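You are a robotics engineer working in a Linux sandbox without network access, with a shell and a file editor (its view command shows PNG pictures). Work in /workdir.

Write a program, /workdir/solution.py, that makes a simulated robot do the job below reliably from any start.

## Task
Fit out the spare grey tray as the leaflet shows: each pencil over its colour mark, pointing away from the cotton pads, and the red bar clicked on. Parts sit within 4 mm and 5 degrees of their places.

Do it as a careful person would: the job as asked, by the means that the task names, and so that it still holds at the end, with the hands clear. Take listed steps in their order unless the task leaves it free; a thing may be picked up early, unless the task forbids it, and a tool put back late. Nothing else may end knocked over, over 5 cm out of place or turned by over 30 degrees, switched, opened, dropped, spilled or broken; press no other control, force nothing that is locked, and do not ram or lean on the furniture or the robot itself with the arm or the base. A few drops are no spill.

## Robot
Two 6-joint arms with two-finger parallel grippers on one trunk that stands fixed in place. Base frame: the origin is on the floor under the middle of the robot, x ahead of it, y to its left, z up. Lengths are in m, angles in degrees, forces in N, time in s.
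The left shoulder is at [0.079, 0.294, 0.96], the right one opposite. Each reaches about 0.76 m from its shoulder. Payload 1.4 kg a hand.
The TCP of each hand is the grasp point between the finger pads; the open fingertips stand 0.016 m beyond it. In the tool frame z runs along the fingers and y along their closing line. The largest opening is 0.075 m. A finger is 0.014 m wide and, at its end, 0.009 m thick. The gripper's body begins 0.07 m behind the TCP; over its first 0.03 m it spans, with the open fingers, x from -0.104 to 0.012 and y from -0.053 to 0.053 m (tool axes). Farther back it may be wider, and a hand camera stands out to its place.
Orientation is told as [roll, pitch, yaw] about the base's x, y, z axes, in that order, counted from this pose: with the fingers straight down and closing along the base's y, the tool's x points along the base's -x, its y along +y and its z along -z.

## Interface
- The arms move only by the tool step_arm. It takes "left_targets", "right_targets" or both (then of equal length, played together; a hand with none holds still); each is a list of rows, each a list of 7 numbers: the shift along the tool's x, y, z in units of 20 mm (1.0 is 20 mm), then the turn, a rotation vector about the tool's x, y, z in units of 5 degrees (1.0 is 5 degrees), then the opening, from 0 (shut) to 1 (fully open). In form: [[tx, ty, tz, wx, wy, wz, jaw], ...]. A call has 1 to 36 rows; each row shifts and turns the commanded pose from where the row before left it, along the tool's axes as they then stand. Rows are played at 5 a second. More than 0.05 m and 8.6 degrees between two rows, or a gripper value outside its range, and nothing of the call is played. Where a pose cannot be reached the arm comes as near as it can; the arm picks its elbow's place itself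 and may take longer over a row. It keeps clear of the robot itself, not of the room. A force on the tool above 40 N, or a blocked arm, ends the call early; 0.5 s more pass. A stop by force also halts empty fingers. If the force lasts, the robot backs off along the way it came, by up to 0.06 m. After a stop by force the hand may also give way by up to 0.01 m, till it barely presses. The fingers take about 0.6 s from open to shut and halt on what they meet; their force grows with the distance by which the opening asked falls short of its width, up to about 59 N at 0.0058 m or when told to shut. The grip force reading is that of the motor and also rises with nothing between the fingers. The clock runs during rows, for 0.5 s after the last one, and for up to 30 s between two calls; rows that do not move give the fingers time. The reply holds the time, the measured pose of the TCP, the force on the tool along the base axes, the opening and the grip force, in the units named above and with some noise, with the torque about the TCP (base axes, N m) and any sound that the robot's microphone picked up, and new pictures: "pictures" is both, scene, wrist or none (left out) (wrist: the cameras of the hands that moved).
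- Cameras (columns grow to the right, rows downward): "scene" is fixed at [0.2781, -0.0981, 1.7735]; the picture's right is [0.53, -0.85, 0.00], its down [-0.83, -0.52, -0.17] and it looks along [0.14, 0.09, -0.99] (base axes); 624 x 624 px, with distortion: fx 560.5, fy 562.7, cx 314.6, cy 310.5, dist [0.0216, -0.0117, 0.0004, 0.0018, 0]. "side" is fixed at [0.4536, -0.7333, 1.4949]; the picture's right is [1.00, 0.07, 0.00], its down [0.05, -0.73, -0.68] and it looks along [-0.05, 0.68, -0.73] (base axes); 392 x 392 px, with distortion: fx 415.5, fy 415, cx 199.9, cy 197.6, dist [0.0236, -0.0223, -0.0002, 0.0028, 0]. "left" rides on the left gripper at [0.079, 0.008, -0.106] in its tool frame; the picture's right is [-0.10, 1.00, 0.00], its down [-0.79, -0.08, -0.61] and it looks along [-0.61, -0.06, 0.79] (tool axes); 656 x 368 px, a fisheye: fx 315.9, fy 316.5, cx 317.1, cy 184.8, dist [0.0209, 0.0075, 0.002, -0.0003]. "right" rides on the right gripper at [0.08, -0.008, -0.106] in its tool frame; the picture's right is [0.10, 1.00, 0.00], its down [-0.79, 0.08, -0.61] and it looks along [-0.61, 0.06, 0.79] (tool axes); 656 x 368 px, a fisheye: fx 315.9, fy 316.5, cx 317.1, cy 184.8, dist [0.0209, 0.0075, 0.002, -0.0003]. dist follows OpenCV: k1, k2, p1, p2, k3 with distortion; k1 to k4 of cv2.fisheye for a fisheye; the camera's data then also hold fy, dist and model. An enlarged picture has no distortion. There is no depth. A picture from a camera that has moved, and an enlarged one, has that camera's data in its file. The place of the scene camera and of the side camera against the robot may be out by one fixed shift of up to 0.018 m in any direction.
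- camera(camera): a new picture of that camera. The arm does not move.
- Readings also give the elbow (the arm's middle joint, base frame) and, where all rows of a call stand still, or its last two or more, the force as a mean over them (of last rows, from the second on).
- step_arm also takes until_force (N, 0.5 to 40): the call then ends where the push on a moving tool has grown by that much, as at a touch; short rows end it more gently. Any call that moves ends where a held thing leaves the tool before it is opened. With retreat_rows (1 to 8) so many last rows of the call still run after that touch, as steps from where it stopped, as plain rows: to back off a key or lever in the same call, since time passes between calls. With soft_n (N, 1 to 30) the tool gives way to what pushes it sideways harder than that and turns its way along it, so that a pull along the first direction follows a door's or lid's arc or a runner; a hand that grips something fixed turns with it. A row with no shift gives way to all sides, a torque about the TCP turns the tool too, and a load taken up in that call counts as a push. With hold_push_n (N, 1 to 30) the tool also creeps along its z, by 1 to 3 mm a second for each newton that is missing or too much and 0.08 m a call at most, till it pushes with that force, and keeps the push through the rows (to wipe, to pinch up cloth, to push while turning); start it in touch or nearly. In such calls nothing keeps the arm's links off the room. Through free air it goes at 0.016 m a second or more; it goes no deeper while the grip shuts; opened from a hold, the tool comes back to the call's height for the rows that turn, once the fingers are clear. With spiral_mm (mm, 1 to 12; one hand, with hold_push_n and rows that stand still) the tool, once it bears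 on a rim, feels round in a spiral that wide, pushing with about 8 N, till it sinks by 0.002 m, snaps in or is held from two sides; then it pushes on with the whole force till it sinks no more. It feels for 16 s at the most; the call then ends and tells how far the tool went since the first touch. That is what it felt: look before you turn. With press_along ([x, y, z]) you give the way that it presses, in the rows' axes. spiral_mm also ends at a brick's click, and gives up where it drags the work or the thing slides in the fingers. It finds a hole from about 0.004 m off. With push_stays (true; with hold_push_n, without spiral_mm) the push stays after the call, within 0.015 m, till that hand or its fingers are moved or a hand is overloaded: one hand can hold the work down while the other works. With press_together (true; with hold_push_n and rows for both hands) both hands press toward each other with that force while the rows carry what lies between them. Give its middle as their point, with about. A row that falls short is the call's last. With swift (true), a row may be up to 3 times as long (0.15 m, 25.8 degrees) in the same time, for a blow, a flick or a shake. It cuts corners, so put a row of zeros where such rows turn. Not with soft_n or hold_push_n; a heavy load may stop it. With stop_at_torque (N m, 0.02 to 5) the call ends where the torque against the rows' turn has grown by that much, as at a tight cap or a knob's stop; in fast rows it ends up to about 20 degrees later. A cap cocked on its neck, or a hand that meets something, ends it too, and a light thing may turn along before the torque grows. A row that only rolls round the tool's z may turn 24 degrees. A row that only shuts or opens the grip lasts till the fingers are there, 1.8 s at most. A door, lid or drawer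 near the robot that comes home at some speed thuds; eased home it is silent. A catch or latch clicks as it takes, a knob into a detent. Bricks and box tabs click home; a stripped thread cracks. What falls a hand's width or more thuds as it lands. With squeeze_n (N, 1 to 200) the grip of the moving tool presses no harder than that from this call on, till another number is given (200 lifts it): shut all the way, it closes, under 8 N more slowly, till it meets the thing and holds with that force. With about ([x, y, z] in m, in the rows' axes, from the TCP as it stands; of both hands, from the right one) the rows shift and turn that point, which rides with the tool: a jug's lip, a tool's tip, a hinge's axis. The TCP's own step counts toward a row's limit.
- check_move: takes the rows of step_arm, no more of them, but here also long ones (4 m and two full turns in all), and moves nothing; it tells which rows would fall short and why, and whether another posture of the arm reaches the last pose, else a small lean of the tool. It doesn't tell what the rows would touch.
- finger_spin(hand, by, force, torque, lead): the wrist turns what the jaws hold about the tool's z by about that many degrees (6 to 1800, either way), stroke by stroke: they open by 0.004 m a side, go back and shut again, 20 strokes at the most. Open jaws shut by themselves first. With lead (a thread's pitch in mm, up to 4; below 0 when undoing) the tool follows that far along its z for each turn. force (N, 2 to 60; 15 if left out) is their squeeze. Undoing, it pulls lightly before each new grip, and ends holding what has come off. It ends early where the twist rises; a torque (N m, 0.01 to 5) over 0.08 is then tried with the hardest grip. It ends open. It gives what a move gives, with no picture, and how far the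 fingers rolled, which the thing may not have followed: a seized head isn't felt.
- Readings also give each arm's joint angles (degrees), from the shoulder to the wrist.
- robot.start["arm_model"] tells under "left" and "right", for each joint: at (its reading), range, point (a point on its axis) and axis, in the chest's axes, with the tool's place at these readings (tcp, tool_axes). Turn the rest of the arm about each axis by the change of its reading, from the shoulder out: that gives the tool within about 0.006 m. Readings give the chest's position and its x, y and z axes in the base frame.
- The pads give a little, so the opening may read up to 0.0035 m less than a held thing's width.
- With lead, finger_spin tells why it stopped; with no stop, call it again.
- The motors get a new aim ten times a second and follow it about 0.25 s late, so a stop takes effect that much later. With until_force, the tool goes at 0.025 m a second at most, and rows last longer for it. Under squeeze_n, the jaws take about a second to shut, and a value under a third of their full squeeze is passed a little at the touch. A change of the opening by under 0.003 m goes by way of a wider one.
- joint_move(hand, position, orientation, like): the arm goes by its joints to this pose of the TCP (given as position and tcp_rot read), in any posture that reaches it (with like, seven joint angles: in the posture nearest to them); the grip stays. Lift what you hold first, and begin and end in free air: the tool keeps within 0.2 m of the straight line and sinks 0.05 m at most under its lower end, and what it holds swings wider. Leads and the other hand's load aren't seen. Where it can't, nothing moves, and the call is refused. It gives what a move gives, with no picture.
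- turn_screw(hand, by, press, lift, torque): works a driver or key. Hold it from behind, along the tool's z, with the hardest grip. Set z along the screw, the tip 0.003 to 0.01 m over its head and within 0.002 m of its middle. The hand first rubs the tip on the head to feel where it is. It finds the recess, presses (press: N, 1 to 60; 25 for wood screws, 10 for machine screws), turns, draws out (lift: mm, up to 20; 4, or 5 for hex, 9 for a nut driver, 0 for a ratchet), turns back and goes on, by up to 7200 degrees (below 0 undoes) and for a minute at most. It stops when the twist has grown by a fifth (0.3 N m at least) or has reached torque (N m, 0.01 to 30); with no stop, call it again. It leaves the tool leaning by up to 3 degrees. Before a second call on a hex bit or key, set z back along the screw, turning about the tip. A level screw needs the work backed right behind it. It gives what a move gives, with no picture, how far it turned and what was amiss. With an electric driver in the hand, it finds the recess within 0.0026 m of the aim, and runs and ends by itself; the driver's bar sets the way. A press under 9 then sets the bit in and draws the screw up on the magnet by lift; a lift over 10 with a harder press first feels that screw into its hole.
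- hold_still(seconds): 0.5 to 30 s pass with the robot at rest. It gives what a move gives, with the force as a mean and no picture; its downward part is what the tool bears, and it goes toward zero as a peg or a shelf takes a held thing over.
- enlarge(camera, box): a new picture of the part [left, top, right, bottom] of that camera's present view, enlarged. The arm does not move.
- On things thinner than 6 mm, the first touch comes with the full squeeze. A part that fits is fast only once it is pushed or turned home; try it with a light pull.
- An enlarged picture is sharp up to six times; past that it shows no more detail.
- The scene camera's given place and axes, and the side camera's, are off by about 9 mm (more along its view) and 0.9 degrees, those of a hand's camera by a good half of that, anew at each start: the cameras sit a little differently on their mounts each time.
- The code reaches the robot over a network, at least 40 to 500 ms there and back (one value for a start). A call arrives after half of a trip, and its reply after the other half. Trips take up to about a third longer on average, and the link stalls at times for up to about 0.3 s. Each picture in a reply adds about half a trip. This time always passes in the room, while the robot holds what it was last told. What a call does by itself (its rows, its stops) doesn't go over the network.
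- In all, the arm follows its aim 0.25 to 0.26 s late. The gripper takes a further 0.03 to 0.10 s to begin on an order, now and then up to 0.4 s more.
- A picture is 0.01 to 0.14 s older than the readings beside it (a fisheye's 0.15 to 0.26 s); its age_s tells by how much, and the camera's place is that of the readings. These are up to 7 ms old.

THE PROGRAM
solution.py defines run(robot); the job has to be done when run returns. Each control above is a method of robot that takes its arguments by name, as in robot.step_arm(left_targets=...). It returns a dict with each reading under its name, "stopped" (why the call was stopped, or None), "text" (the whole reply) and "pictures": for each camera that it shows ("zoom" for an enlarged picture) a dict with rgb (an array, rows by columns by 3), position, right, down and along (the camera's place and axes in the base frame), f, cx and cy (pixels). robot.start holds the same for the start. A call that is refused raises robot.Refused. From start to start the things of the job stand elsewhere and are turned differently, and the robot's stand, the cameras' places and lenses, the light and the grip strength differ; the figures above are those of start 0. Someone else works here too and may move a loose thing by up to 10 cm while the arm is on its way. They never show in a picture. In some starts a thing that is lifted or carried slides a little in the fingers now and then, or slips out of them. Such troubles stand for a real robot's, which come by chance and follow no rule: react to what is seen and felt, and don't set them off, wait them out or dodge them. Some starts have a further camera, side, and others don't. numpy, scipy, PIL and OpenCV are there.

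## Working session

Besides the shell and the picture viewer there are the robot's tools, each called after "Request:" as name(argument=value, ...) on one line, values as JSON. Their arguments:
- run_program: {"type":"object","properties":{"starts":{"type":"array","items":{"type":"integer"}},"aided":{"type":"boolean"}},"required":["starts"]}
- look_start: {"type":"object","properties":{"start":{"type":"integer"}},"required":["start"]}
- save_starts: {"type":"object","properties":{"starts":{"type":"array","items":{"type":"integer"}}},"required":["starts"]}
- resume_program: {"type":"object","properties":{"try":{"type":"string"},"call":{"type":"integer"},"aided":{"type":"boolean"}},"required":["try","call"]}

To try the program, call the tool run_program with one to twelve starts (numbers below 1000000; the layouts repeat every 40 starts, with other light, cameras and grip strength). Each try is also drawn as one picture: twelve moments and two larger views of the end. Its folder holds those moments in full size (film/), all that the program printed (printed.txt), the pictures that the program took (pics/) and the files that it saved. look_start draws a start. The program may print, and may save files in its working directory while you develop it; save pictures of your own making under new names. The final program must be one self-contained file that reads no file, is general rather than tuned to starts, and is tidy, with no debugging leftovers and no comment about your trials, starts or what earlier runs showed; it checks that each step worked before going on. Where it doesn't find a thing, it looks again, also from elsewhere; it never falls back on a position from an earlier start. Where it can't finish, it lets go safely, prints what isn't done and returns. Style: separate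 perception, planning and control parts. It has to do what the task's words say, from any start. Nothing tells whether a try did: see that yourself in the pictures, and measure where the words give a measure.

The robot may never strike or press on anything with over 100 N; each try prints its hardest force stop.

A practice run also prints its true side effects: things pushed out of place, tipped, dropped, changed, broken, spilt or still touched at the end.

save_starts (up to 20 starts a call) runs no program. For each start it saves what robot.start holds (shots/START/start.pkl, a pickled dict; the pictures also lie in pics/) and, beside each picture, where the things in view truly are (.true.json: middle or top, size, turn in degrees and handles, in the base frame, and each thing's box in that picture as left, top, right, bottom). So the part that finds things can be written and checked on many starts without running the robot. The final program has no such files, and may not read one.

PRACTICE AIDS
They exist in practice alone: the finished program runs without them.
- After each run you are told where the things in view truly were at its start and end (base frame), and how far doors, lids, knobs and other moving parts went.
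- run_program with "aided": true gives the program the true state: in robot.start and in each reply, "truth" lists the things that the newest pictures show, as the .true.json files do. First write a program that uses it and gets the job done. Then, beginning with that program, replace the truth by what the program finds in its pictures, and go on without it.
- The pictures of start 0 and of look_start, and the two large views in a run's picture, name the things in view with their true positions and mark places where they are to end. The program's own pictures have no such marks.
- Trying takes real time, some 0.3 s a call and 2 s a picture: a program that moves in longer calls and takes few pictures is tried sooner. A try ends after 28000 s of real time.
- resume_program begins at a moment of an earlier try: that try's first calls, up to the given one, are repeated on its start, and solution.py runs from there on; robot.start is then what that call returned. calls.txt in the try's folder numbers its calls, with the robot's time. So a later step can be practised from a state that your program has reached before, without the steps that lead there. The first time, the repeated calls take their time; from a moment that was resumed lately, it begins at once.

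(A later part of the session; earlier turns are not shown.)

```bash
cd /workdir && grep -n -E "press|push|pop|snap" runs/040_start82/out.txt | cut -c1-220 | head -40; grep -h '^R' /tmp/u6a.txt /tmp/u6b.txt | wc -l
```

```text
439:[446 1210] EXTRA [('heard', 'snap')]
440:[446 1210]     push (255.6 -152.4 803.9) (3.3 23.6 3.0) (3.7 -1.2 18.4)
441:[447 1211] EXTRA [('heard', 'pop')]
442:[447 1211]    press 20 (-0.7 0.7 -2.4 0.7 1.3 -0.5) (-1.3 -54.5 31.4 2.2 -1.0 179.4) 'snappop'
447:[452 1219] EXTRA [('heard', 'snap')]
448:[452 1219]     push (254.3 -151.6 803.5) (3.0 24.5 2.9) (5.7 -2.7 24.1)
449:[453 1220] EXTRA [('heard', 'pop')]
450:[453 1220]    press 27 (-0.8 0.7 -4.9 0.2 2.0 -0.2) (-2.3 -54.5 31.2 3.2 -0.3 179.7) 'snappopsnappop'
455:[458 1229] EXTRA [('heard', 'snap')]
456:[458 1229]     push (254.4 -151.7 803.4) (3.8 24.9 3.4) (4.6 -1.2 21.0)
457:[459 1230] EXTRA [('heard', 'pop')]
458:[459 1230]    press 24 (-0.9 0.2 -4.8 1.0 1.9 -0.3) (-0.7 -54.4 30.9 3.5 -1.6 179.8) 'snappopsnappopsnappop'
463:[464 1239]     push (249.0 -150.5 806.0) (3.5 25.1 2.9) (4.8 -2.9 21.2)
464:[465 1240]    press 24 (-2.1 1.0 -2.7 0.8 2.4 -0.8) (-6.5 -53.5 33.5 4.1 -1.2 179.3) 'snappopsnappopsnappop'
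472:[473 1251]     push (250.1 -150.2 805.9) (3.3 25.6 2.6) (3.8 -2.2 19.8)
473:[474 1252]    press 24 (-1.5 0.9 -2.9 0.8 2.2 -0.6) (-4.5 -53.2 33.2 4.2 -0.8 179.5) 'snappopsnappopsnappop'
478:[479 1261]     push (251.9 -151.5 805.2) (3.0 25.0 3.0) (6.1 -1.0 21.3)
479:[480 1262]    press 24 (0.0 1.1 -4.2 0.5 1.7 -0.1) (-1.0 -55.1 32.2 2.7 -0.7 179.9) 'snappopsnappopsnappop'
520:[512 1338] EXTRA [('heard', 'snap')]
521:[512 1338]     push (254.9 -151.3 804.2) (3.6 23.8 3.6) (3.5 -0.6 17.6)
522:[513 1339]    press 20 (-0.3 0.9 -2.4 0.8 1.3 -0.3) (-1.8 -53.8 32.1 0.9 1.4 0.0) 'snap'
99
```

```bash
cd /workdir && grep -n -A60 "===== first pencil rest" runs/040_start106/out.txt | cut -c1-190 | head -120
```

```text
44:[62 150] ===== first pencil rest r258 (394.6 -95.2 747.7) (414.0 -87.8 753.9)
45-[62 150]   plan 21.3 l tip(42.2 0.0 8.6) z(-5.9 0.0 -8.1) w6.0 open 19 swing (-21.0 0.0 0.0)
46-[64 181]  look l 0.88 413  (-2.0 -1.3 -2.0) open 74.3
47-[64 181]   track first pencil rest sh 0.66 n 21 g 0.42 d (-0.2 -0.1 -0.0 -0.1 -0.1 0.3)   
48-[64 181]   plan 22.8 l tip(42.2 0.0 8.6) z(-5.9 0.0 -8.1) w6.0 open 19 swing (-21.0 -0.0 -0.0)
49-[65 208]    jaw 18.9 -> 18.7 0.1 (-0.8 0.2 -4.2)
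50-[67 211]    creep (1.8 -1.4 1.9 -0.0 -0.3 -0.2) F (1.3 -1.7 0.0)
51-[68 212]    creep (1.0 -1.1 2.2 -0.2 -0.6 -0.0) F (5.7 -1.9 -1.4)
52-[69 213]    creep (0.2 -0.9 1.6 -0.1 -0.3 -0.0) F (-2.9 -0.2 0.6)
53-[70 214]    creep (0.1 -0.9 1.9 -0.1 -0.2 -0.0) F (-3.2 -0.5 0.1)
54-[71 215]    creep (1.5 -1.3 4.5 -0.2 -0.5 -0.1) F (-1.8 1.4 3.7)
55-[72 216]    jaw 0.0 -> 0.0 13.6 (4.3 -1.2 6.3)
56-[72 216] PRINT first pencil rest: the fingers have not shut on it
57-[72 216]   free_hands
58-[73 217]    jaw 5.0 -> 5.9 0.1 (0.4 -0.2 -0.4)
59-[74 219]    creep (0.0 1.4 -1.1 0.1 0.4 0.1) F (6.1 -1.6 -0.5)
60:[76 222] ===== first pencil rest r466 (393.5 -93.3 746.0) (414.0 -87.8 753.9)
61-[76 222]   SEARCH first pencil rest
62-[85 231] survey scene (424.6 -90.9 723.7 0.2 -0.3 1.1)
63-[85 231]   located first pencil rest (270.3 138.7 -4.9 70.5 67.5 67.8) False
64-[88 248]  look l 0.88 271  (0.3 -0.8 1.1) open 74.9
65-[90 252]  look l 0.87 372  (-0.4 -0.3 0.5) open 74.9
66-[90 252]   track first pencil rest sh 1.00 n 29 g 0.60 d (0.2 -0.1 -0.6 -0.1 0.1 -0.1)   
67-[90 252]   STUDY first pencil rest True (269.7 138.9 -5.0 70.8 68.0 67.5) 
68-[90 252]   plan 4.8 l tip(0.0 4.9 2.3) z(-0.0 -7.7 6.4) w0.0 DRAG (-150.0 320.0 0.0)49 swing (0.0 0.0 0.0)
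69-[92 286]  look l 0.74 125  (1.2 0.6 -0.1) open 74.9
70-[92 286]   track first pencil rest sh 0.98 n 45 g 0.58 d (-0.3 -0.1 1.2 0.2 -0.5 -0.3)   
71-[92 286]   plan 4.9 l tip(0.0 4.9 2.3) z(-0.0 -7.7 6.4) w0.0 DRAG (-150.0 320.0 0.0)49 swing (-0.0 0.0 0.0)
72-[93 297]    jaw 0.0 -> 0.0 0.0 (0.1 0.1 -0.3)
73-[95 300]    creep (1.5 -0.5 3.6 -0.2 -0.3 0.3) F (-2.3 0.9 1.9)
74-[96 303]     push (677.9 32.7 776.1) (-44.7 2.7 88.6) (-2.5 1.3 2.7)
75-[97 304]     push (686.8 43.5 775.8) (-45.1 3.6 87.7) (-2.4 0.2 2.5)
76-[98 305]     push (692.9 54.4 776.1) (-45.9 3.6 87.7) (0.6 -2.7 1.7)
77-[99 306]     push (700.6 71.7 775.7) (-46.8 4.2 87.2) (0.9 -0.5 3.5)
78-[100 308]     push (703.9 90.1 775.9) (-49.1 5.4 86.3) (4.0 -2.4 2.7)
79-[101 310]     push (704.8 117.2 775.0) (-50.5 4.9 86.8) (4.4 -3.9 2.8)
80-[102 311]     push (701.0 135.9 774.7) (-51.3 5.2 86.7) (4.3 -3.2 3.2)
81-[103 312]     push (697.5 149.0 774.4) (-51.6 5.6 86.1) (4.7 -5.6 4.3)
82-[104 313]     push (696.5 150.9 773.9) (-51.4 6.0 85.3) (1.3 -7.0 4.1)
83-[105 315]     push (696.6 174.4 773.1) (-51.1 5.9 84.6) (1.1 -7.0 5.7)
84-[106 317]     push (698.6 206.5 772.1) (-50.8 5.6 84.9) (0.9 -6.2 6.5)
85-[107 318]     push (699.1 221.7 771.7) (-50.8 5.2 85.0) (4.1 -5.1 4.4)
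86-[108 319]     push (699.4 242.2 770.5) (-50.7 4.5 85.4) (2.2 -6.6 7.0)
87-[109 320]     push (698.3 262.2 770.2) (-50.6 4.3 85.5) (1.4 -5.5 5.4)
88-[110 322]     push (696.7 281.0 769.6) (-50.4 4.1 85.5) (0.5 -6.4 6.4)
89-[111 323]     push (693.3 305.1 767.0) (-48.8 3.4 85.7) (-1.2 -5.1 6.6)
90-[112 324]     push (693.7 307.8 765.4) (-47.5 4.5 83.8) (-4.8 -6.9 7.1)
91-[113 326]     push (696.4 319.7 765.6) (-47.2 4.8 83.1) (-4.6 -7.1 5.9)
92-[114 327]     push (699.3 348.5 765.4) (-47.7 4.6 83.1) (-4.2 -4.2 5.8)
93-[115 328]     push (700.0 375.4 767.0) (-49.5 2.5 84.8) (6.9 -3.2 4.7)
94-[116 332]     push (602.1 387.5 771.0) (-52.9 -0.5 87.5) (4.9 -1.6 9.6)
95-[117 336]     push (532.4 371.0 773.5) (-54.2 -1.6 88.0) (4.7 0.9 8.4)
96-[118 337]    press 4 (-134.3 323.2 -0.4 0.1 -12.5 -0.9) None ''
97-[119 338]    creep (0.3 0.2 -1.7 -0.0 -0.1 0.1) F (1.0 0.3 -1.9)
98-[121 341]   plan 15.8 l tip(0.0 -2.6 0.0) z(0.0 -10.0 0.0) w17.6 open 34 swing (0.0 -0.0 -0.0)
99-[123 377]  look l 0.05 2 UNFIXED (0.3 -0.0 -0.5) open 74.7
100-[123 377]   track first pencil rest sh 0.04 n 3 g -0.66 d (-29.9 4.1 -4.0 0.1 -2.0 -3.5) FAILED  
101-[125 385]  look l 0.15 79 UNFIXED MULTI (0.1 0.0 -0.0) open 74.7
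102-[127 394]  look l 0.11 56 UNFIXED MULTI (0.1 -0.4 0.9) open 74.7
103-[129 402]  look l 0.90 268  MULTI (40.4 -136.7 1.0) open 74.7
104-[129 402] PRINT first pencil rest: the board does not show where it should
105-[129 402]   free_hands
106:[129 402] ===== first pencil rest r942 (338.6 13.6 747.0) (414.0 -87.8 753.9)
107-[129 402]   plan 15.7 l tip(0.0 -2.6 0.0) z(0.0 -10.0 0.0) w17.6 open 34 swing (0.0 -0.0 -0.0)
108-[131 434]  look l 0.78 35  (2.1 -3.2 2.5) open 74.7
109-[131 434]   track first pencil rest sh 0.04 n 3 g -0.53 d (6.0 0.0 -3.7 0.0 1.6 0.0) FAILED WIDE 
110-[133 446]  look l 0.81 417  (0.4 0.9 1.6) open 74.7
111-[135 451]  look l 0.64 96  (0.5 0.1 0.1) open 74.7
112-[135 451]   track first pencil rest sh 0.02 n 1 g -0.93 d (31.0 -0.0 -0.1 -0.0 -0.0 0.0) FAILED WIDE 
113-[135 451]   track first pencil rest sh 0.04 n 3 g -0.56 d (29.4 0.0 1.7 -0.0 -1.4 0.1) FAILED WIDE 
114-[135 451]   STUDY first pencil rest False (126.7 465.6 -5.0 70.6 67.3 67.3) 
115-[135 451] PRINT first pencil rest: it is not where it was
116-[135 451]   free_hands
117:[135 451] ===== first pencil rest r1110 (335.6 13.4 746.1) (414.0 -87.8 753.9)
118-[135 451]   SEARCH first pencil rest
119-[138 474] survey scene False
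120-[139 474] survey side False
121-[142 484]  look r 0.09 23 UNFIXED MULTI (0.0 -0.0 -0.2) open 75.2
122-[144 490]  look r 0.81 463  MULTI (1.4 -126.0 0.1) open 75.2
123-[144 490] PRINT first pencil rest: the board does not show where it should
124-[144 490]   free_hands
125:[144 490] ===== first pencil rest r1171 (335.6 13.4 746.1) (356.5 15.9 752.2)
126-[144 490]   SEARCH first pencil rest
127-[147 502] survey scene False
128-[148 502] survey side False
129-[151 513]  look r 0.97 234  (-0.3 -1.1 0.6) open 75.2
130-[151 513]   track first pencil rest sh 0.78 n 29 g 0.64 d (31.0 -0.1 -0.0 -0.1 -0.1 -0.2)  WIDE 
131-[153 521]  look r 1.00 90  (0.9 -0.7 0.2) open 75.2
132-[155 525]  look r 0.93 128  (0.9 -1.3 1.6) open 75.2
133-[155 525]   track first pencil rest sh 1.00 n 52 g 0.76 d (-1.2 -0.1 0.2 -0.2 -0.4 0.6)   
134-[155 525]   STUDY first pencil rest True (299.4 -219.4 0.6 -2.3 -2.9 71.4) 
135-[155 525]   plan 17.3 r tip(15.5 0.0 2.5) z(0.0 0.0 -10.0) w6.0 open 17 swing (-38.0 -0.0 0.0)
136-[157 545]  look r 0.67 33 UNFIXED MULTI (0.0 0.2 0.1) open 75.2
137-[157 545]   track first pencil rest sh 0.99 n 69 g 0.79 d (1.4 1.2 0.7 -0.0 1.2 -1.7)   
138-[157 545]   plan 15.9 r tip(15.5 0.0 1.3) z(0.0 0.0 -10.0) w6.0 open 17 swing (-38.0 0.0 0.0)
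139-[158 557]    jaw 16.9 -> 17.0 0.2 (-0.2 0.1 -0.8)
140-[160 560]    creep (2.0 1.3 3.6 0.0 -0.4 0.1) F (-7.5 -1.8 2.6)
141-[161 561]    creep (1.7 0.4 2.5 0.2 -0.4 0.1) F (-1.0 -0.2 2.1)
142-[162 562]    creep (2.1 0.3 3.3 0.1 -0.5 0.1) F (0.5 -0.7 1.6)
143-[163 563]    creep (1.8 -0.1 2.8 0.0 -0.4 -0.0) F (-0.2 0.4 1.2)
144-[164 564]    creep (1.9 -0.1 6.0 0.0 -0.3 -0.0) F (-5.7 -2.3 4.8)
145-[165 566]    jaw 0.0 -> 5.0 25.3 (2.5 -0.1 3.1)
146-[166 568]    creep (-1.2 0.1 -5.9 0.0 0.4 -0.0) F (0.3 1.2 -0.7)
147-[169 575]  look r 0.81 900  (0.1 -1.1 -3.3) open 5.0
148-[169 575]   in_hand first pencil rest sh 0.98 n 52 g 0.50 d (0.4 -0.1 -0.3 -0.9 0.2 0.1)   
149-[171 578]  look r 0.81 925  (-0.4 -0.3 0.1) open 5.0
150-[171 578]   in_hand first pencil rest sh 1.00 n 73 g 0.40 d (1.5 0.1 -0.6 -0.3 0.1 -0.1)   
151-[172 580]    creep (-1.1 -1.5 -0.7 -0.3 0.2 0.1) F (-0.5 0.5 0.1)
152-[173 583]    creep (-0.5 -0.1 0.4 -0.1 0.2 -0.0) F (-1.7 -1.8 0.8)
153-[174 585]    creep (-0.5 -0.1 4.0 -0.0 0.1 -0.0) F (-1.1 -0.3 5.0)
154-[175 586]    jaw 13.0 -> 13.0 0.1 (-0.3 -0.1 0.2)
155-[176 587]    creep (0.7 0.0 1.2 0.1 -0.3 0.0) F (1.0 0.1 -0.1)
156-[180 595]  look r 0.76 353  (-0.7 -1.0 0.2) open 74.6
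157-[180 595]   in_place first pencil rest sh 1.00 n 62 g 0.23 d (0.4 0.1 0.0 0.5 -0.0 -0.0)   
158-[180 595]   SEEN first pencil rest True (0.4 0.1 0.0 0.5 -0.0 -0.0) 
159-[180 595] ===== second pencil rest r1371 (335.6 13.4 746.1) (351.8 16.3 750.2)
160-[180 595]   plan 2.7 l tip(11.5 0.0 -4.3) z(-3.4 0.0 -9.4) w6.0 open 23 swing (-7.0 -0.0 0.0)
161-[185 616]  look l 0.72 228  MULTI (-1.2 0.4 -1.9) open 74.7
162-[185 616]   track second pencil rest sh 1.00 n 2 g 0.34 d (-16.4 -1.3 1.8 0.0 -0.9 -0.4) UNSURE WIDE 
163-[185 616]   plan 16.6 r tip(-42.2 4.5 -0.0) z(4.7 8.8 -0.0) w17.6 open 34 swing (-0.0 -0.0 0.0)
```

```bash
cd /workdir && for r in 032_start26 034_start26 032_start25 034_start25 036_start25 038_start65; do echo "#### $r"; grep -E "=====.*rest|plan|PRINT|jaw 0.0|press|SEEN.*rest|STOP" runs/$r/out.txt | awk '/rest r/{f=1} /SEEN second/{print; exit} f' | cut -c1-150 | head -40; done
```

```text
#### 032_start26
[91 210] ===== first pencil rest r364
[91 210]   plan 16.6 l tip(26.7 0.0 8.6) z(-5.9 0.0 -8.1) w6.0 open 19 swing (-21.0 -0.0 0.0)
[93 232]   plan 17.1 l tip(26.7 0.0 8.6) z(-5.9 0.0 -8.1) w6.0 open 19 swing (-21.0 -0.0 0.0)
[101 264]    jaw 0.0 -> 5.1 24.6 (0.3 0.3 0.2)
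[119 298]   SEEN first pencil rest True (0.2 -0.2 -0.1 -0.4 0.0 0.0) TRUE (0.0 0.0 0.1) tilt 0 h18
[119 298] ===== second pencil rest r557
[119 298]   plan 12.6 r tip(17.5 0.0 3.3) z(1.7 -0.0 -9.8) w6.0 open 21 swing (-38.0 -0.0 0.0)
[124 329]   plan 12.9 r tip(17.5 0.0 3.3) z(1.7 -0.0 -9.8) w6.0 open 21 swing (-38.0 -0.0 -0.0)
[129 346]    jaw 0.0 -> 5.0 25.4 (0.5 0.0 0.7)
[144 376]   SEEN second pencil rest True (0.3 -0.0 -0.1 -0.5 0.0 0.1) TRUE (1.0 0.0 0.1) tilt 0 h18
#### 034_start26
[60 157] ===== first pencil rest r224
[60 157]   plan 21.1 l tip(42.2 0.0 8.6) z(-5.9 0.0 -8.1) w6.0 open 19 swing (-21.0 0.0 0.0)
[62 187]   plan 22.6 l tip(42.2 0.0 8.6) z(-5.9 0.0 -8.1) w6.0 open 19 swing (-21.0 0.0 0.0)
[70 225]    jaw 0.0 -> 5.1 25.2 (0.9 -0.7 2.3)
[83 246]   plan 0.5 r tip(17.5 0.0 -5.0) z(1.7 -0.0 -9.8) w6.0 open 22 swing (-0.0 0.0 0.0)
[88 265]   plan 0.5 r tip(17.5 0.0 -5.0) z(1.7 -0.0 -9.8) w6.0 open 22 swing (0.0 0.0 -0.0)
[92 275]    jaw 0.0 -> 5.2 25.2 (0.3 0.1 -0.1)
[108 306]   SEEN first pencil rest True (0.4 -0.4 0.0 0.5 -0.0 0.0) TRUE (1.0 0.0 0.1) tilt 0 h18
[108 306] ===== second pencil rest r500
[108 306]   plan 14.9 r tip(0.0 0.0 0.1) z(0.0 0.0 -10.0) w6.0 open 17 swing (-38.0 0.0 -0.0)
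[110 326]   plan 14.8 r tip(0.0 0.0 0.1) z(0.0 0.0 -10.0) w6.0 open 17 swing (-38.0 -0.0 -0.0)
[118 347]    jaw 0.0 -> 5.4 24.7 (1.5 0.6 2.6)
[133 376]   SEEN second pencil rest True (-0.3 0.2 0.0 -0.4 -0.0 0.0) TRUE (0.0 1.0 0.1) tilt 0 h18
#### 032_start25
[59 150] ===== first pencil rest r271
[59 150]   plan None
[59 150] PRINT first pencil rest: no hand can take it where it lies
[59 150] ===== first pencil rest r312
[73 205]   plan None
[73 205] PRINT first pencil rest: no hand can take it where it lies
[73 205] ===== first pencil rest r440
[87 255]   plan None
[87 255] PRINT first pencil rest: no hand can take it where it lies
[87 255] ===== first pencil rest r583
[101 310]   plan None
[101 310] PRINT first pencil rest: no hand can take it where it lies
[101 310] ===== first pencil rest r701
[115 359]   plan None
[115 359] PRINT first pencil rest: no hand can take it where it lies
[115 359] ===== first pencil rest r811
[129 407]   plan None
[129 407] PRINT first pencil rest: no hand can take it where it lies
[129 407] PRINT Given up at: first pencil rest
[131 433] PRINT Not done: first pencil rest, second pencil rest, pink pencil, purple pencil, blue pencil, turquoise pencil, green pencil, yellow penci
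#### 034_start25
[68 167] ===== first pencil rest r263
[68 167]   plan 3.5 l tip(0.0 4.6 2.5) z(-0.0 -8.5 5.3) w0.0 DRAG (-170.0 200.0 0.0)36 swing (-0.0 0.0 -0.0)
[70 204]   plan 4.0 l tip(0.0 4.6 2.5) z(-0.0 -8.5 5.3) w0.0 DRAG (-180.0 200.0 0.0)37 swing (-0.0 -0.0 -0.0)
[71 239]    jaw 0.0 -> 0.0 0.0 (-1.7 0.8 -3.2)
[76 258]    press 4 (-111.4 203.1 -6.8 0.7 -18.0 -1.5) None ''
[79 262]   plan 16.7 l tip(2.0 -2.5 0.0) z(1.7 -9.8 0.0) w17.6 open 34 swing (-0.0 -0.0 0.0)
[81 282]   plan 5.3 l tip(-0.0 4.9 2.3) z(-0.0 -7.7 6.4) w0.0 DRAG (-210.0 60.0 0.0)25 swing (0.0 0.0 -0.0)
[83 315]   plan 3.4 l tip(-0.0 4.9 2.3) z(-0.0 -7.7 6.4) w0.0 DRAG (-210.0 70.0 0.0)26 swing (0.0 0.0 -0.0)
[84 350]    jaw 0.0 -> 0.1 0.1 (0.3 -0.0 -0.5)
[88 365] STOPPED stopped in row 13 (left hand): the arm was blocked (hand on something outside); the commanded pose is now the measured one
[89 366] PRINT first pencil rest: stopped in row 13 (left hand): the arm was blocked (hand on something outside); the commanded pose is now the measur
[93 373] ===== first pencil rest r683
[107 400]   plan 3.0 l tip(1.1 4.9 2.0) z(3.2 -7.7 5.6) w0.0 DRAG (-210.0 30.0 0.0)22 swing (-0.0 -0.0 0.0)
[109 428]   plan 3.1 l tip(1.1 4.9 2.0) z(3.2 -7.7 5.6) w0.0 DRAG (-220.0 30.0 0.0)23 swing (0.0 -0.0 -0.0)
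[110 455]    jaw 0.0 -> 0.0 0.1 (-0.4 0.0 -1.1)
[114 469] STOPPED stopped in row 8 (left hand): the arm was blocked (hand on something outside); the commanded pose is now the measured one
[115 470] PRINT first pencil rest: stopped in row 8 (left hand): the arm was blocked (hand on something outside); the commanded pose is now the measur
[119 476] ===== first pencil rest r843
[147 551]   plan 16.8 l tip(0.0 -2.6 0.0) z(0.0 -10.0 0.0) w17.6 open 34 swing (-0.0 0.0 0.0)
[149 588]   plan 16.5 l tip(0.0 -2.6 0.0) z(0.0 -10.0 0.0) w17.6 open 34 swing (-0.0 0.0 -0.0)
[157 630]    jaw 0.0 -> 17.0 21.8 (0.3 -0.1 -0.0)
[171 660]    jaw 0.0 -> 5.6 25.2 (0.4 0.2 0.1)
[191 699] PRINT first pencil rest: it does not go down its slots
[200 715] ===== first pencil rest r1278
[200 715]   plan 0.1 r tip(-15.5 0.0 -5.7) z(0.0 0.0 -10.0) w6.0 open 22 swing (0.0 0.0 0.0)
[202 718]   plan 0.1 r tip(-15.5 0.0 -5.7) z(0.0 0.0 -10.0) w6.0 open 22 swing (0.0 0.0 0.0)
[206 729]    jaw 0.0 -> 5.5 24.8 (0.2 0.1 -0.3)
[219 750] PRINT first pencil rest: it does not show in the hand
[230 769] ===== first pencil rest r1347
[230 769]   plan 0.4 r tip(-17.5 0.0 -5.0) z(-1.7 0.0 -9.8) w6.0 open 22 swing (-0.0 0.0 0.0)
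[232 773]   plan 0.4 r tip(-17.5 0.0 -5.0) z(-1.7 0.0 -9.8) w6.0 open 22 swing (0.0 0.0 0.0)
[236 784]    jaw 0.0 -> 5.7 25.2 (-0.2 -0.0 -0.6)
[255 820] PRINT first pencil rest: it does not go down its slots
[266 837] ===== first pencil rest r1437
[266 837]   plan 0.7 r tip(15.5 0.0 -5.7) z(0.0 0.0 -10.0) w6.0 open 23 swing (7.0 -0.0 0.0)
[268 847]   plan 0.6 r tip(15.5 0.0 -5.7) z(0.0 0.0 -10.0) w6.0 open 23 swing (7.0 0.0 -0.0)
[273 860]    jaw 0.0 -> 5.5 24.5 (-0.5 -0.2 0.6)
[293 897] PRINT first pencil rest: it does not go down its slots
[293 897] PRINT Given up at: first pencil rest
[306 924] PRINT Not done: first pencil rest, second pencil rest, pink pencil, purple pencil, blue pencil, turquoise pencil, green pencil, yellow penci
#### 036_start25
[81 176] ===== first pencil rest r270 (408.4 -94.9 747.6) (418.8 -94.0 746.6)
[81 176]   plan 4.3 l tip(-0.0 4.6 2.5) z(-0.0 -8.5 5.3) w0.0 DRAG (-180.0 210.0 0.0)39 swing (0.0 -0.0 -0.0)
[83 211]   plan 4.6 l tip(-0.0 4.6 2.5) z(-0.0 -8.5 5.3) w0.0 DRAG (-180.0 210.0 0.0)39 swing (-0.0 -0.0 -0.0)
[84 224]    jaw 0.0 -> 0.0 0.1 (-0.7 0.7 -1.9)
[113 261]    press 2 (-175.5 210.5 -8.2 2.8 -14.8 -1.9) None ''
[116 266]   plan 16.0 l tip(0.0 -2.6 0.0) z(0.0 -10.0 0.0) w17.6 open 34 swing (0.0 0.0 -0.0)
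[118 294]   plan 2.8 l tip(1.3 4.6 2.2) z(2.6 -8.5 4.6) w0.0 DRAG (-190.0 80.0 0.0)27 swing (0.0 -0.0 -0.0)
[120 333]   plan 3.1 l tip(1.3 4.6 2.2) z(2.6 -8.5 4.6) w0.0 DRAG (-200.0 90.0 0.0)28 swing (0.0 -0.0 0.0)
[121 344]    jaw 0.0 -> 0.0 24.4 (-0.8 0.5 -0.5)
[141 371]    press 2 (-196.9 90.2 -7.0 1.8 -13.8 -0.2) None ''
[144 376]   plan 16.0 l tip(0.0 -2.6 0.0) z(0.0 -10.0 0.0) w17.6 open 34 swing (0.0 0.0 0.0)
[146 412]   plan 2.4 l tip(1.3 4.6 2.2) z(2.6 -8.5 4.6) w0.0 DRAG (-170.0 40.0 0.0)19 swing (0.0 -0.0 -0.0)
[148 446]   plan 3.3 l tip(1.1 4.9 2.0) z(3.2 -7.7 5.6) w0.0 DRAG (-180.0 20.0 0.0)20 swing (0.0 -0.0 0.0)
[150 455]   plan 3.4 l tip(1.1 4.9 2.0) z(3.2 -7.7 5.6) w0.0 DRAG (-190.0 10.0 0.0)20 swing (-0.0 -0.0 -0.0)
[151 468]    jaw 0.0 -> 0.1 12.6 (-1.5 0.4 -1.5)
[166 489]    press 2 (-186.7 7.8 -6.2 0.4 -11.6 -0.2) None ''
[169 494]   plan 16.0 l tip(0.0 -2.6 0.0) z(0.0 -10.0 0.0) w17.6 open 34 swing (-0.0 0.0 0.0)
[171 525]   plan 16.0 l tip(0.0 -2.6 0.0) z(0.0 -10.0 0.0) w17.6 open 34 swing (0.0 0.0 -0.0)
[171 525] PRINT first pencil rest: it does not keep still
[171 525] ===== first pencil rest r913 (408.9 -96.9 744.3) (418.8 -94.0 746.6)
[171 525]   plan 16.0 l tip(0.0 -2.6 0.0) z(0.0 -10.0 0.0) w17.6 open 34 swing (0.0 0.0 -0.0)
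[173 558]   plan 16.0 l tip(0.0 -2.6 0.0) z(0.0 -10.0 0.0) w17.6 open 34 swing (0.0 0.0 -0.0)
[178 598]    jaw 0.0 -> 17.2 22.1 (0.9 -0.0 0.7)
[194 632]    jaw 0.0 -> 5.6 25.0 (1.6 0.4 0.8)
[213 668] PRINT first pencil rest: it does not go down its slots
[221 683] ===== first pencil rest r1190 (406.4 -98.9 745.5) (419.3 -97.2 749.8)
[221 683]   plan 0.1 r tip(-15.5 0.0 -5.7) z(0.0 0.0 -10.0) w6.0 open 22 swing (0.0 0.0 0.0)
[223 687]   plan 0.1 r tip(-15.5 0.0 -5.7) z(0.0 0.0 -10.0) w6.0 open 22 swing (0.0 0.0 0.0)
[227 701]    jaw 0.0 -> 5.3 25.1 (-0.2 -0.1 -0.2)
[242 730]   SEEN first pencil rest True (-0.3 -0.6 0.0 0.3 0.0 -0.1) TRUE (0.0 0.0 0.1) tilt 0 h18
[242 730] ===== second pencil rest r1257 (406.4 -98.9 745.5) (421.7 -97.4 752.2)
[242 730]   plan 15.8 r tip(2.0 0.0 1.2) z(1.7 -0.0 -9.8) w6.0 open 17 swing (-38.0 -0.0 -0.0)
[244 746]   plan 15.8 r tip(2.0 0.0 1.2) z(1.7 -0.0 -9.8) w6.0 open 17 swing (-38.0 -0.0 0.0)
[252 770]    jaw 0.0 -> 4.6 58.2 (2.4 0.9 2.8)
[278 816] PRINT second pencil rest: it does not go down its slots
[289 835] ===== second pencil rest r1421 (406.4 -98.9 745.5) (422.1 -97.0 753.9)
[289 835]   plan 0.4 r tip(15.5 0.0 -5.7) z(0.0 0.0 -10.0) w6.0 open 22 swing (0.0 0.0 -0.0)
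[291 838]   plan 0.4 r tip(15.5 0.0 -5.7) z(0.0 0.0 -10.0) w6.0 open 22 swing (0.0 0.0 -0.0)
[296 852]    jaw 0.0 -> 5.3 25.0 (-0.1 0.1 0.1)
[299 856] STOPPED stopped in row 1 (right hand): the held thing left the tool; the commanded pose is now the measured one
#### 038_start65
[63 156] ===== first pencil rest r273 (401.4 -102.2 742.5) (423.2 -95.7 751.4)
[63 156]   plan 3.9 l tip(-0.0 4.6 2.5) z(-0.0 -8.5 5.3) w0.0 DRAG (-170.0 210.0 0.0)39 swing (-0.0 -0.0 0.0)
[65 191]   plan 4.5 l tip(-0.0 4.9 2.3) z(-0.0 -7.7 6.4) w0.0 DRAG (-180.0 210.0 0.0)39 swing (0.0 0.0 0.0)
[66 203]    jaw 0.0 -> 0.1 0.1 (-2.0 1.2 -1.9)
[84 232] STOPPED stopped in row 12 (left hand): the arm was blocked (hand on something outside); the commanded pose is now the measured one
[85 233] PRINT first pencil rest: stopped in row 12 (left hand): the arm was blocked (hand on something outside); the commanded pose is now the measur
[89 239] ===== first pencil rest r522 (402.8 -99.5 745.5) (423.2 -95.7 751.4)
[103 271]   plan 3.9 l tip(1.1 4.9 2.0) z(3.2 -7.7 5.6) w0.0 DRAG (-210.0 140.0 0.0)34 swing (-0.0 0.0 0.0)
[105 306]   plan 3.9 l tip(1.1 4.9 2.0) z(3.2 -7.7 5.6) w0.0 DRAG (-210.0 140.0 0.0)34 swing (-0.0 0.0 -0.0)
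[106 319]    jaw 0.0 -> 0.0 0.1 (-0.7 0.6 -0.5)
[119 342] STOPPED stopped in row 9 (left hand): the arm was blocked (hand on something outside); the commanded pose is now the measured one
[120 342] PRINT first pencil rest: stopped in row 9 (left hand): the arm was blocked (hand on something outside); the commanded pose is now the measur
[124 349] ===== first pencil rest r809 (402.3 -99.8 747.6) (423.2 -95.7 751.4)
[138 378]   plan 22.6 l tip(-26.7 2.0 -0.0) z(4.7 -8.8 0.0) w17.6 open 39 swing (-7.0 -15.0 -0.9)
[140 412]   plan 24.4 l tip(-26.7 2.0 -0.0) z(4.7 -8.8 0.0) w17.6 open 39 swing (-7.0 -15.0 -0.9)
[145 451]    jaw 0.0 -> 17.0 21.0 (-0.2 0.1 0.6)
[162 484]    jaw 0.0 -> 5.1 25.5 (0.2 0.2 0.1)
[181 524]   SEEN first pencil rest True (-0.5 -0.4 0.0 0.3 -0.0 0.1) TRUE (0.0 0.0 0.1) tilt 0 h18
[181 524] ===== second pencil rest r1323 (402.2 -101.9 744.7) (420.9 -97.9 749.6)
[181 524]   plan 15.5 r tip(2.0 0.0 1.2) z(1.7 -0.0 -9.8) w6.0 open 17 swing (-38.0 0.0 -0.0)
[183 544]   plan 15.8 r tip(2.0 0.0 1.2) z(1.7 -0.0 -9.8) w6.0 open 17 swing (-38.0 0.0 -0.0)
[189 567]    jaw 0.0 -> 5.2 24.7 (-0.3 -0.0 0.8)
[204 597]   SEEN second pencil rest True (-0.4 -0.0 0.0 -0.3 0.0 -0.1) TRUE (0.0 0.0 0.1) tilt 0 h18
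```

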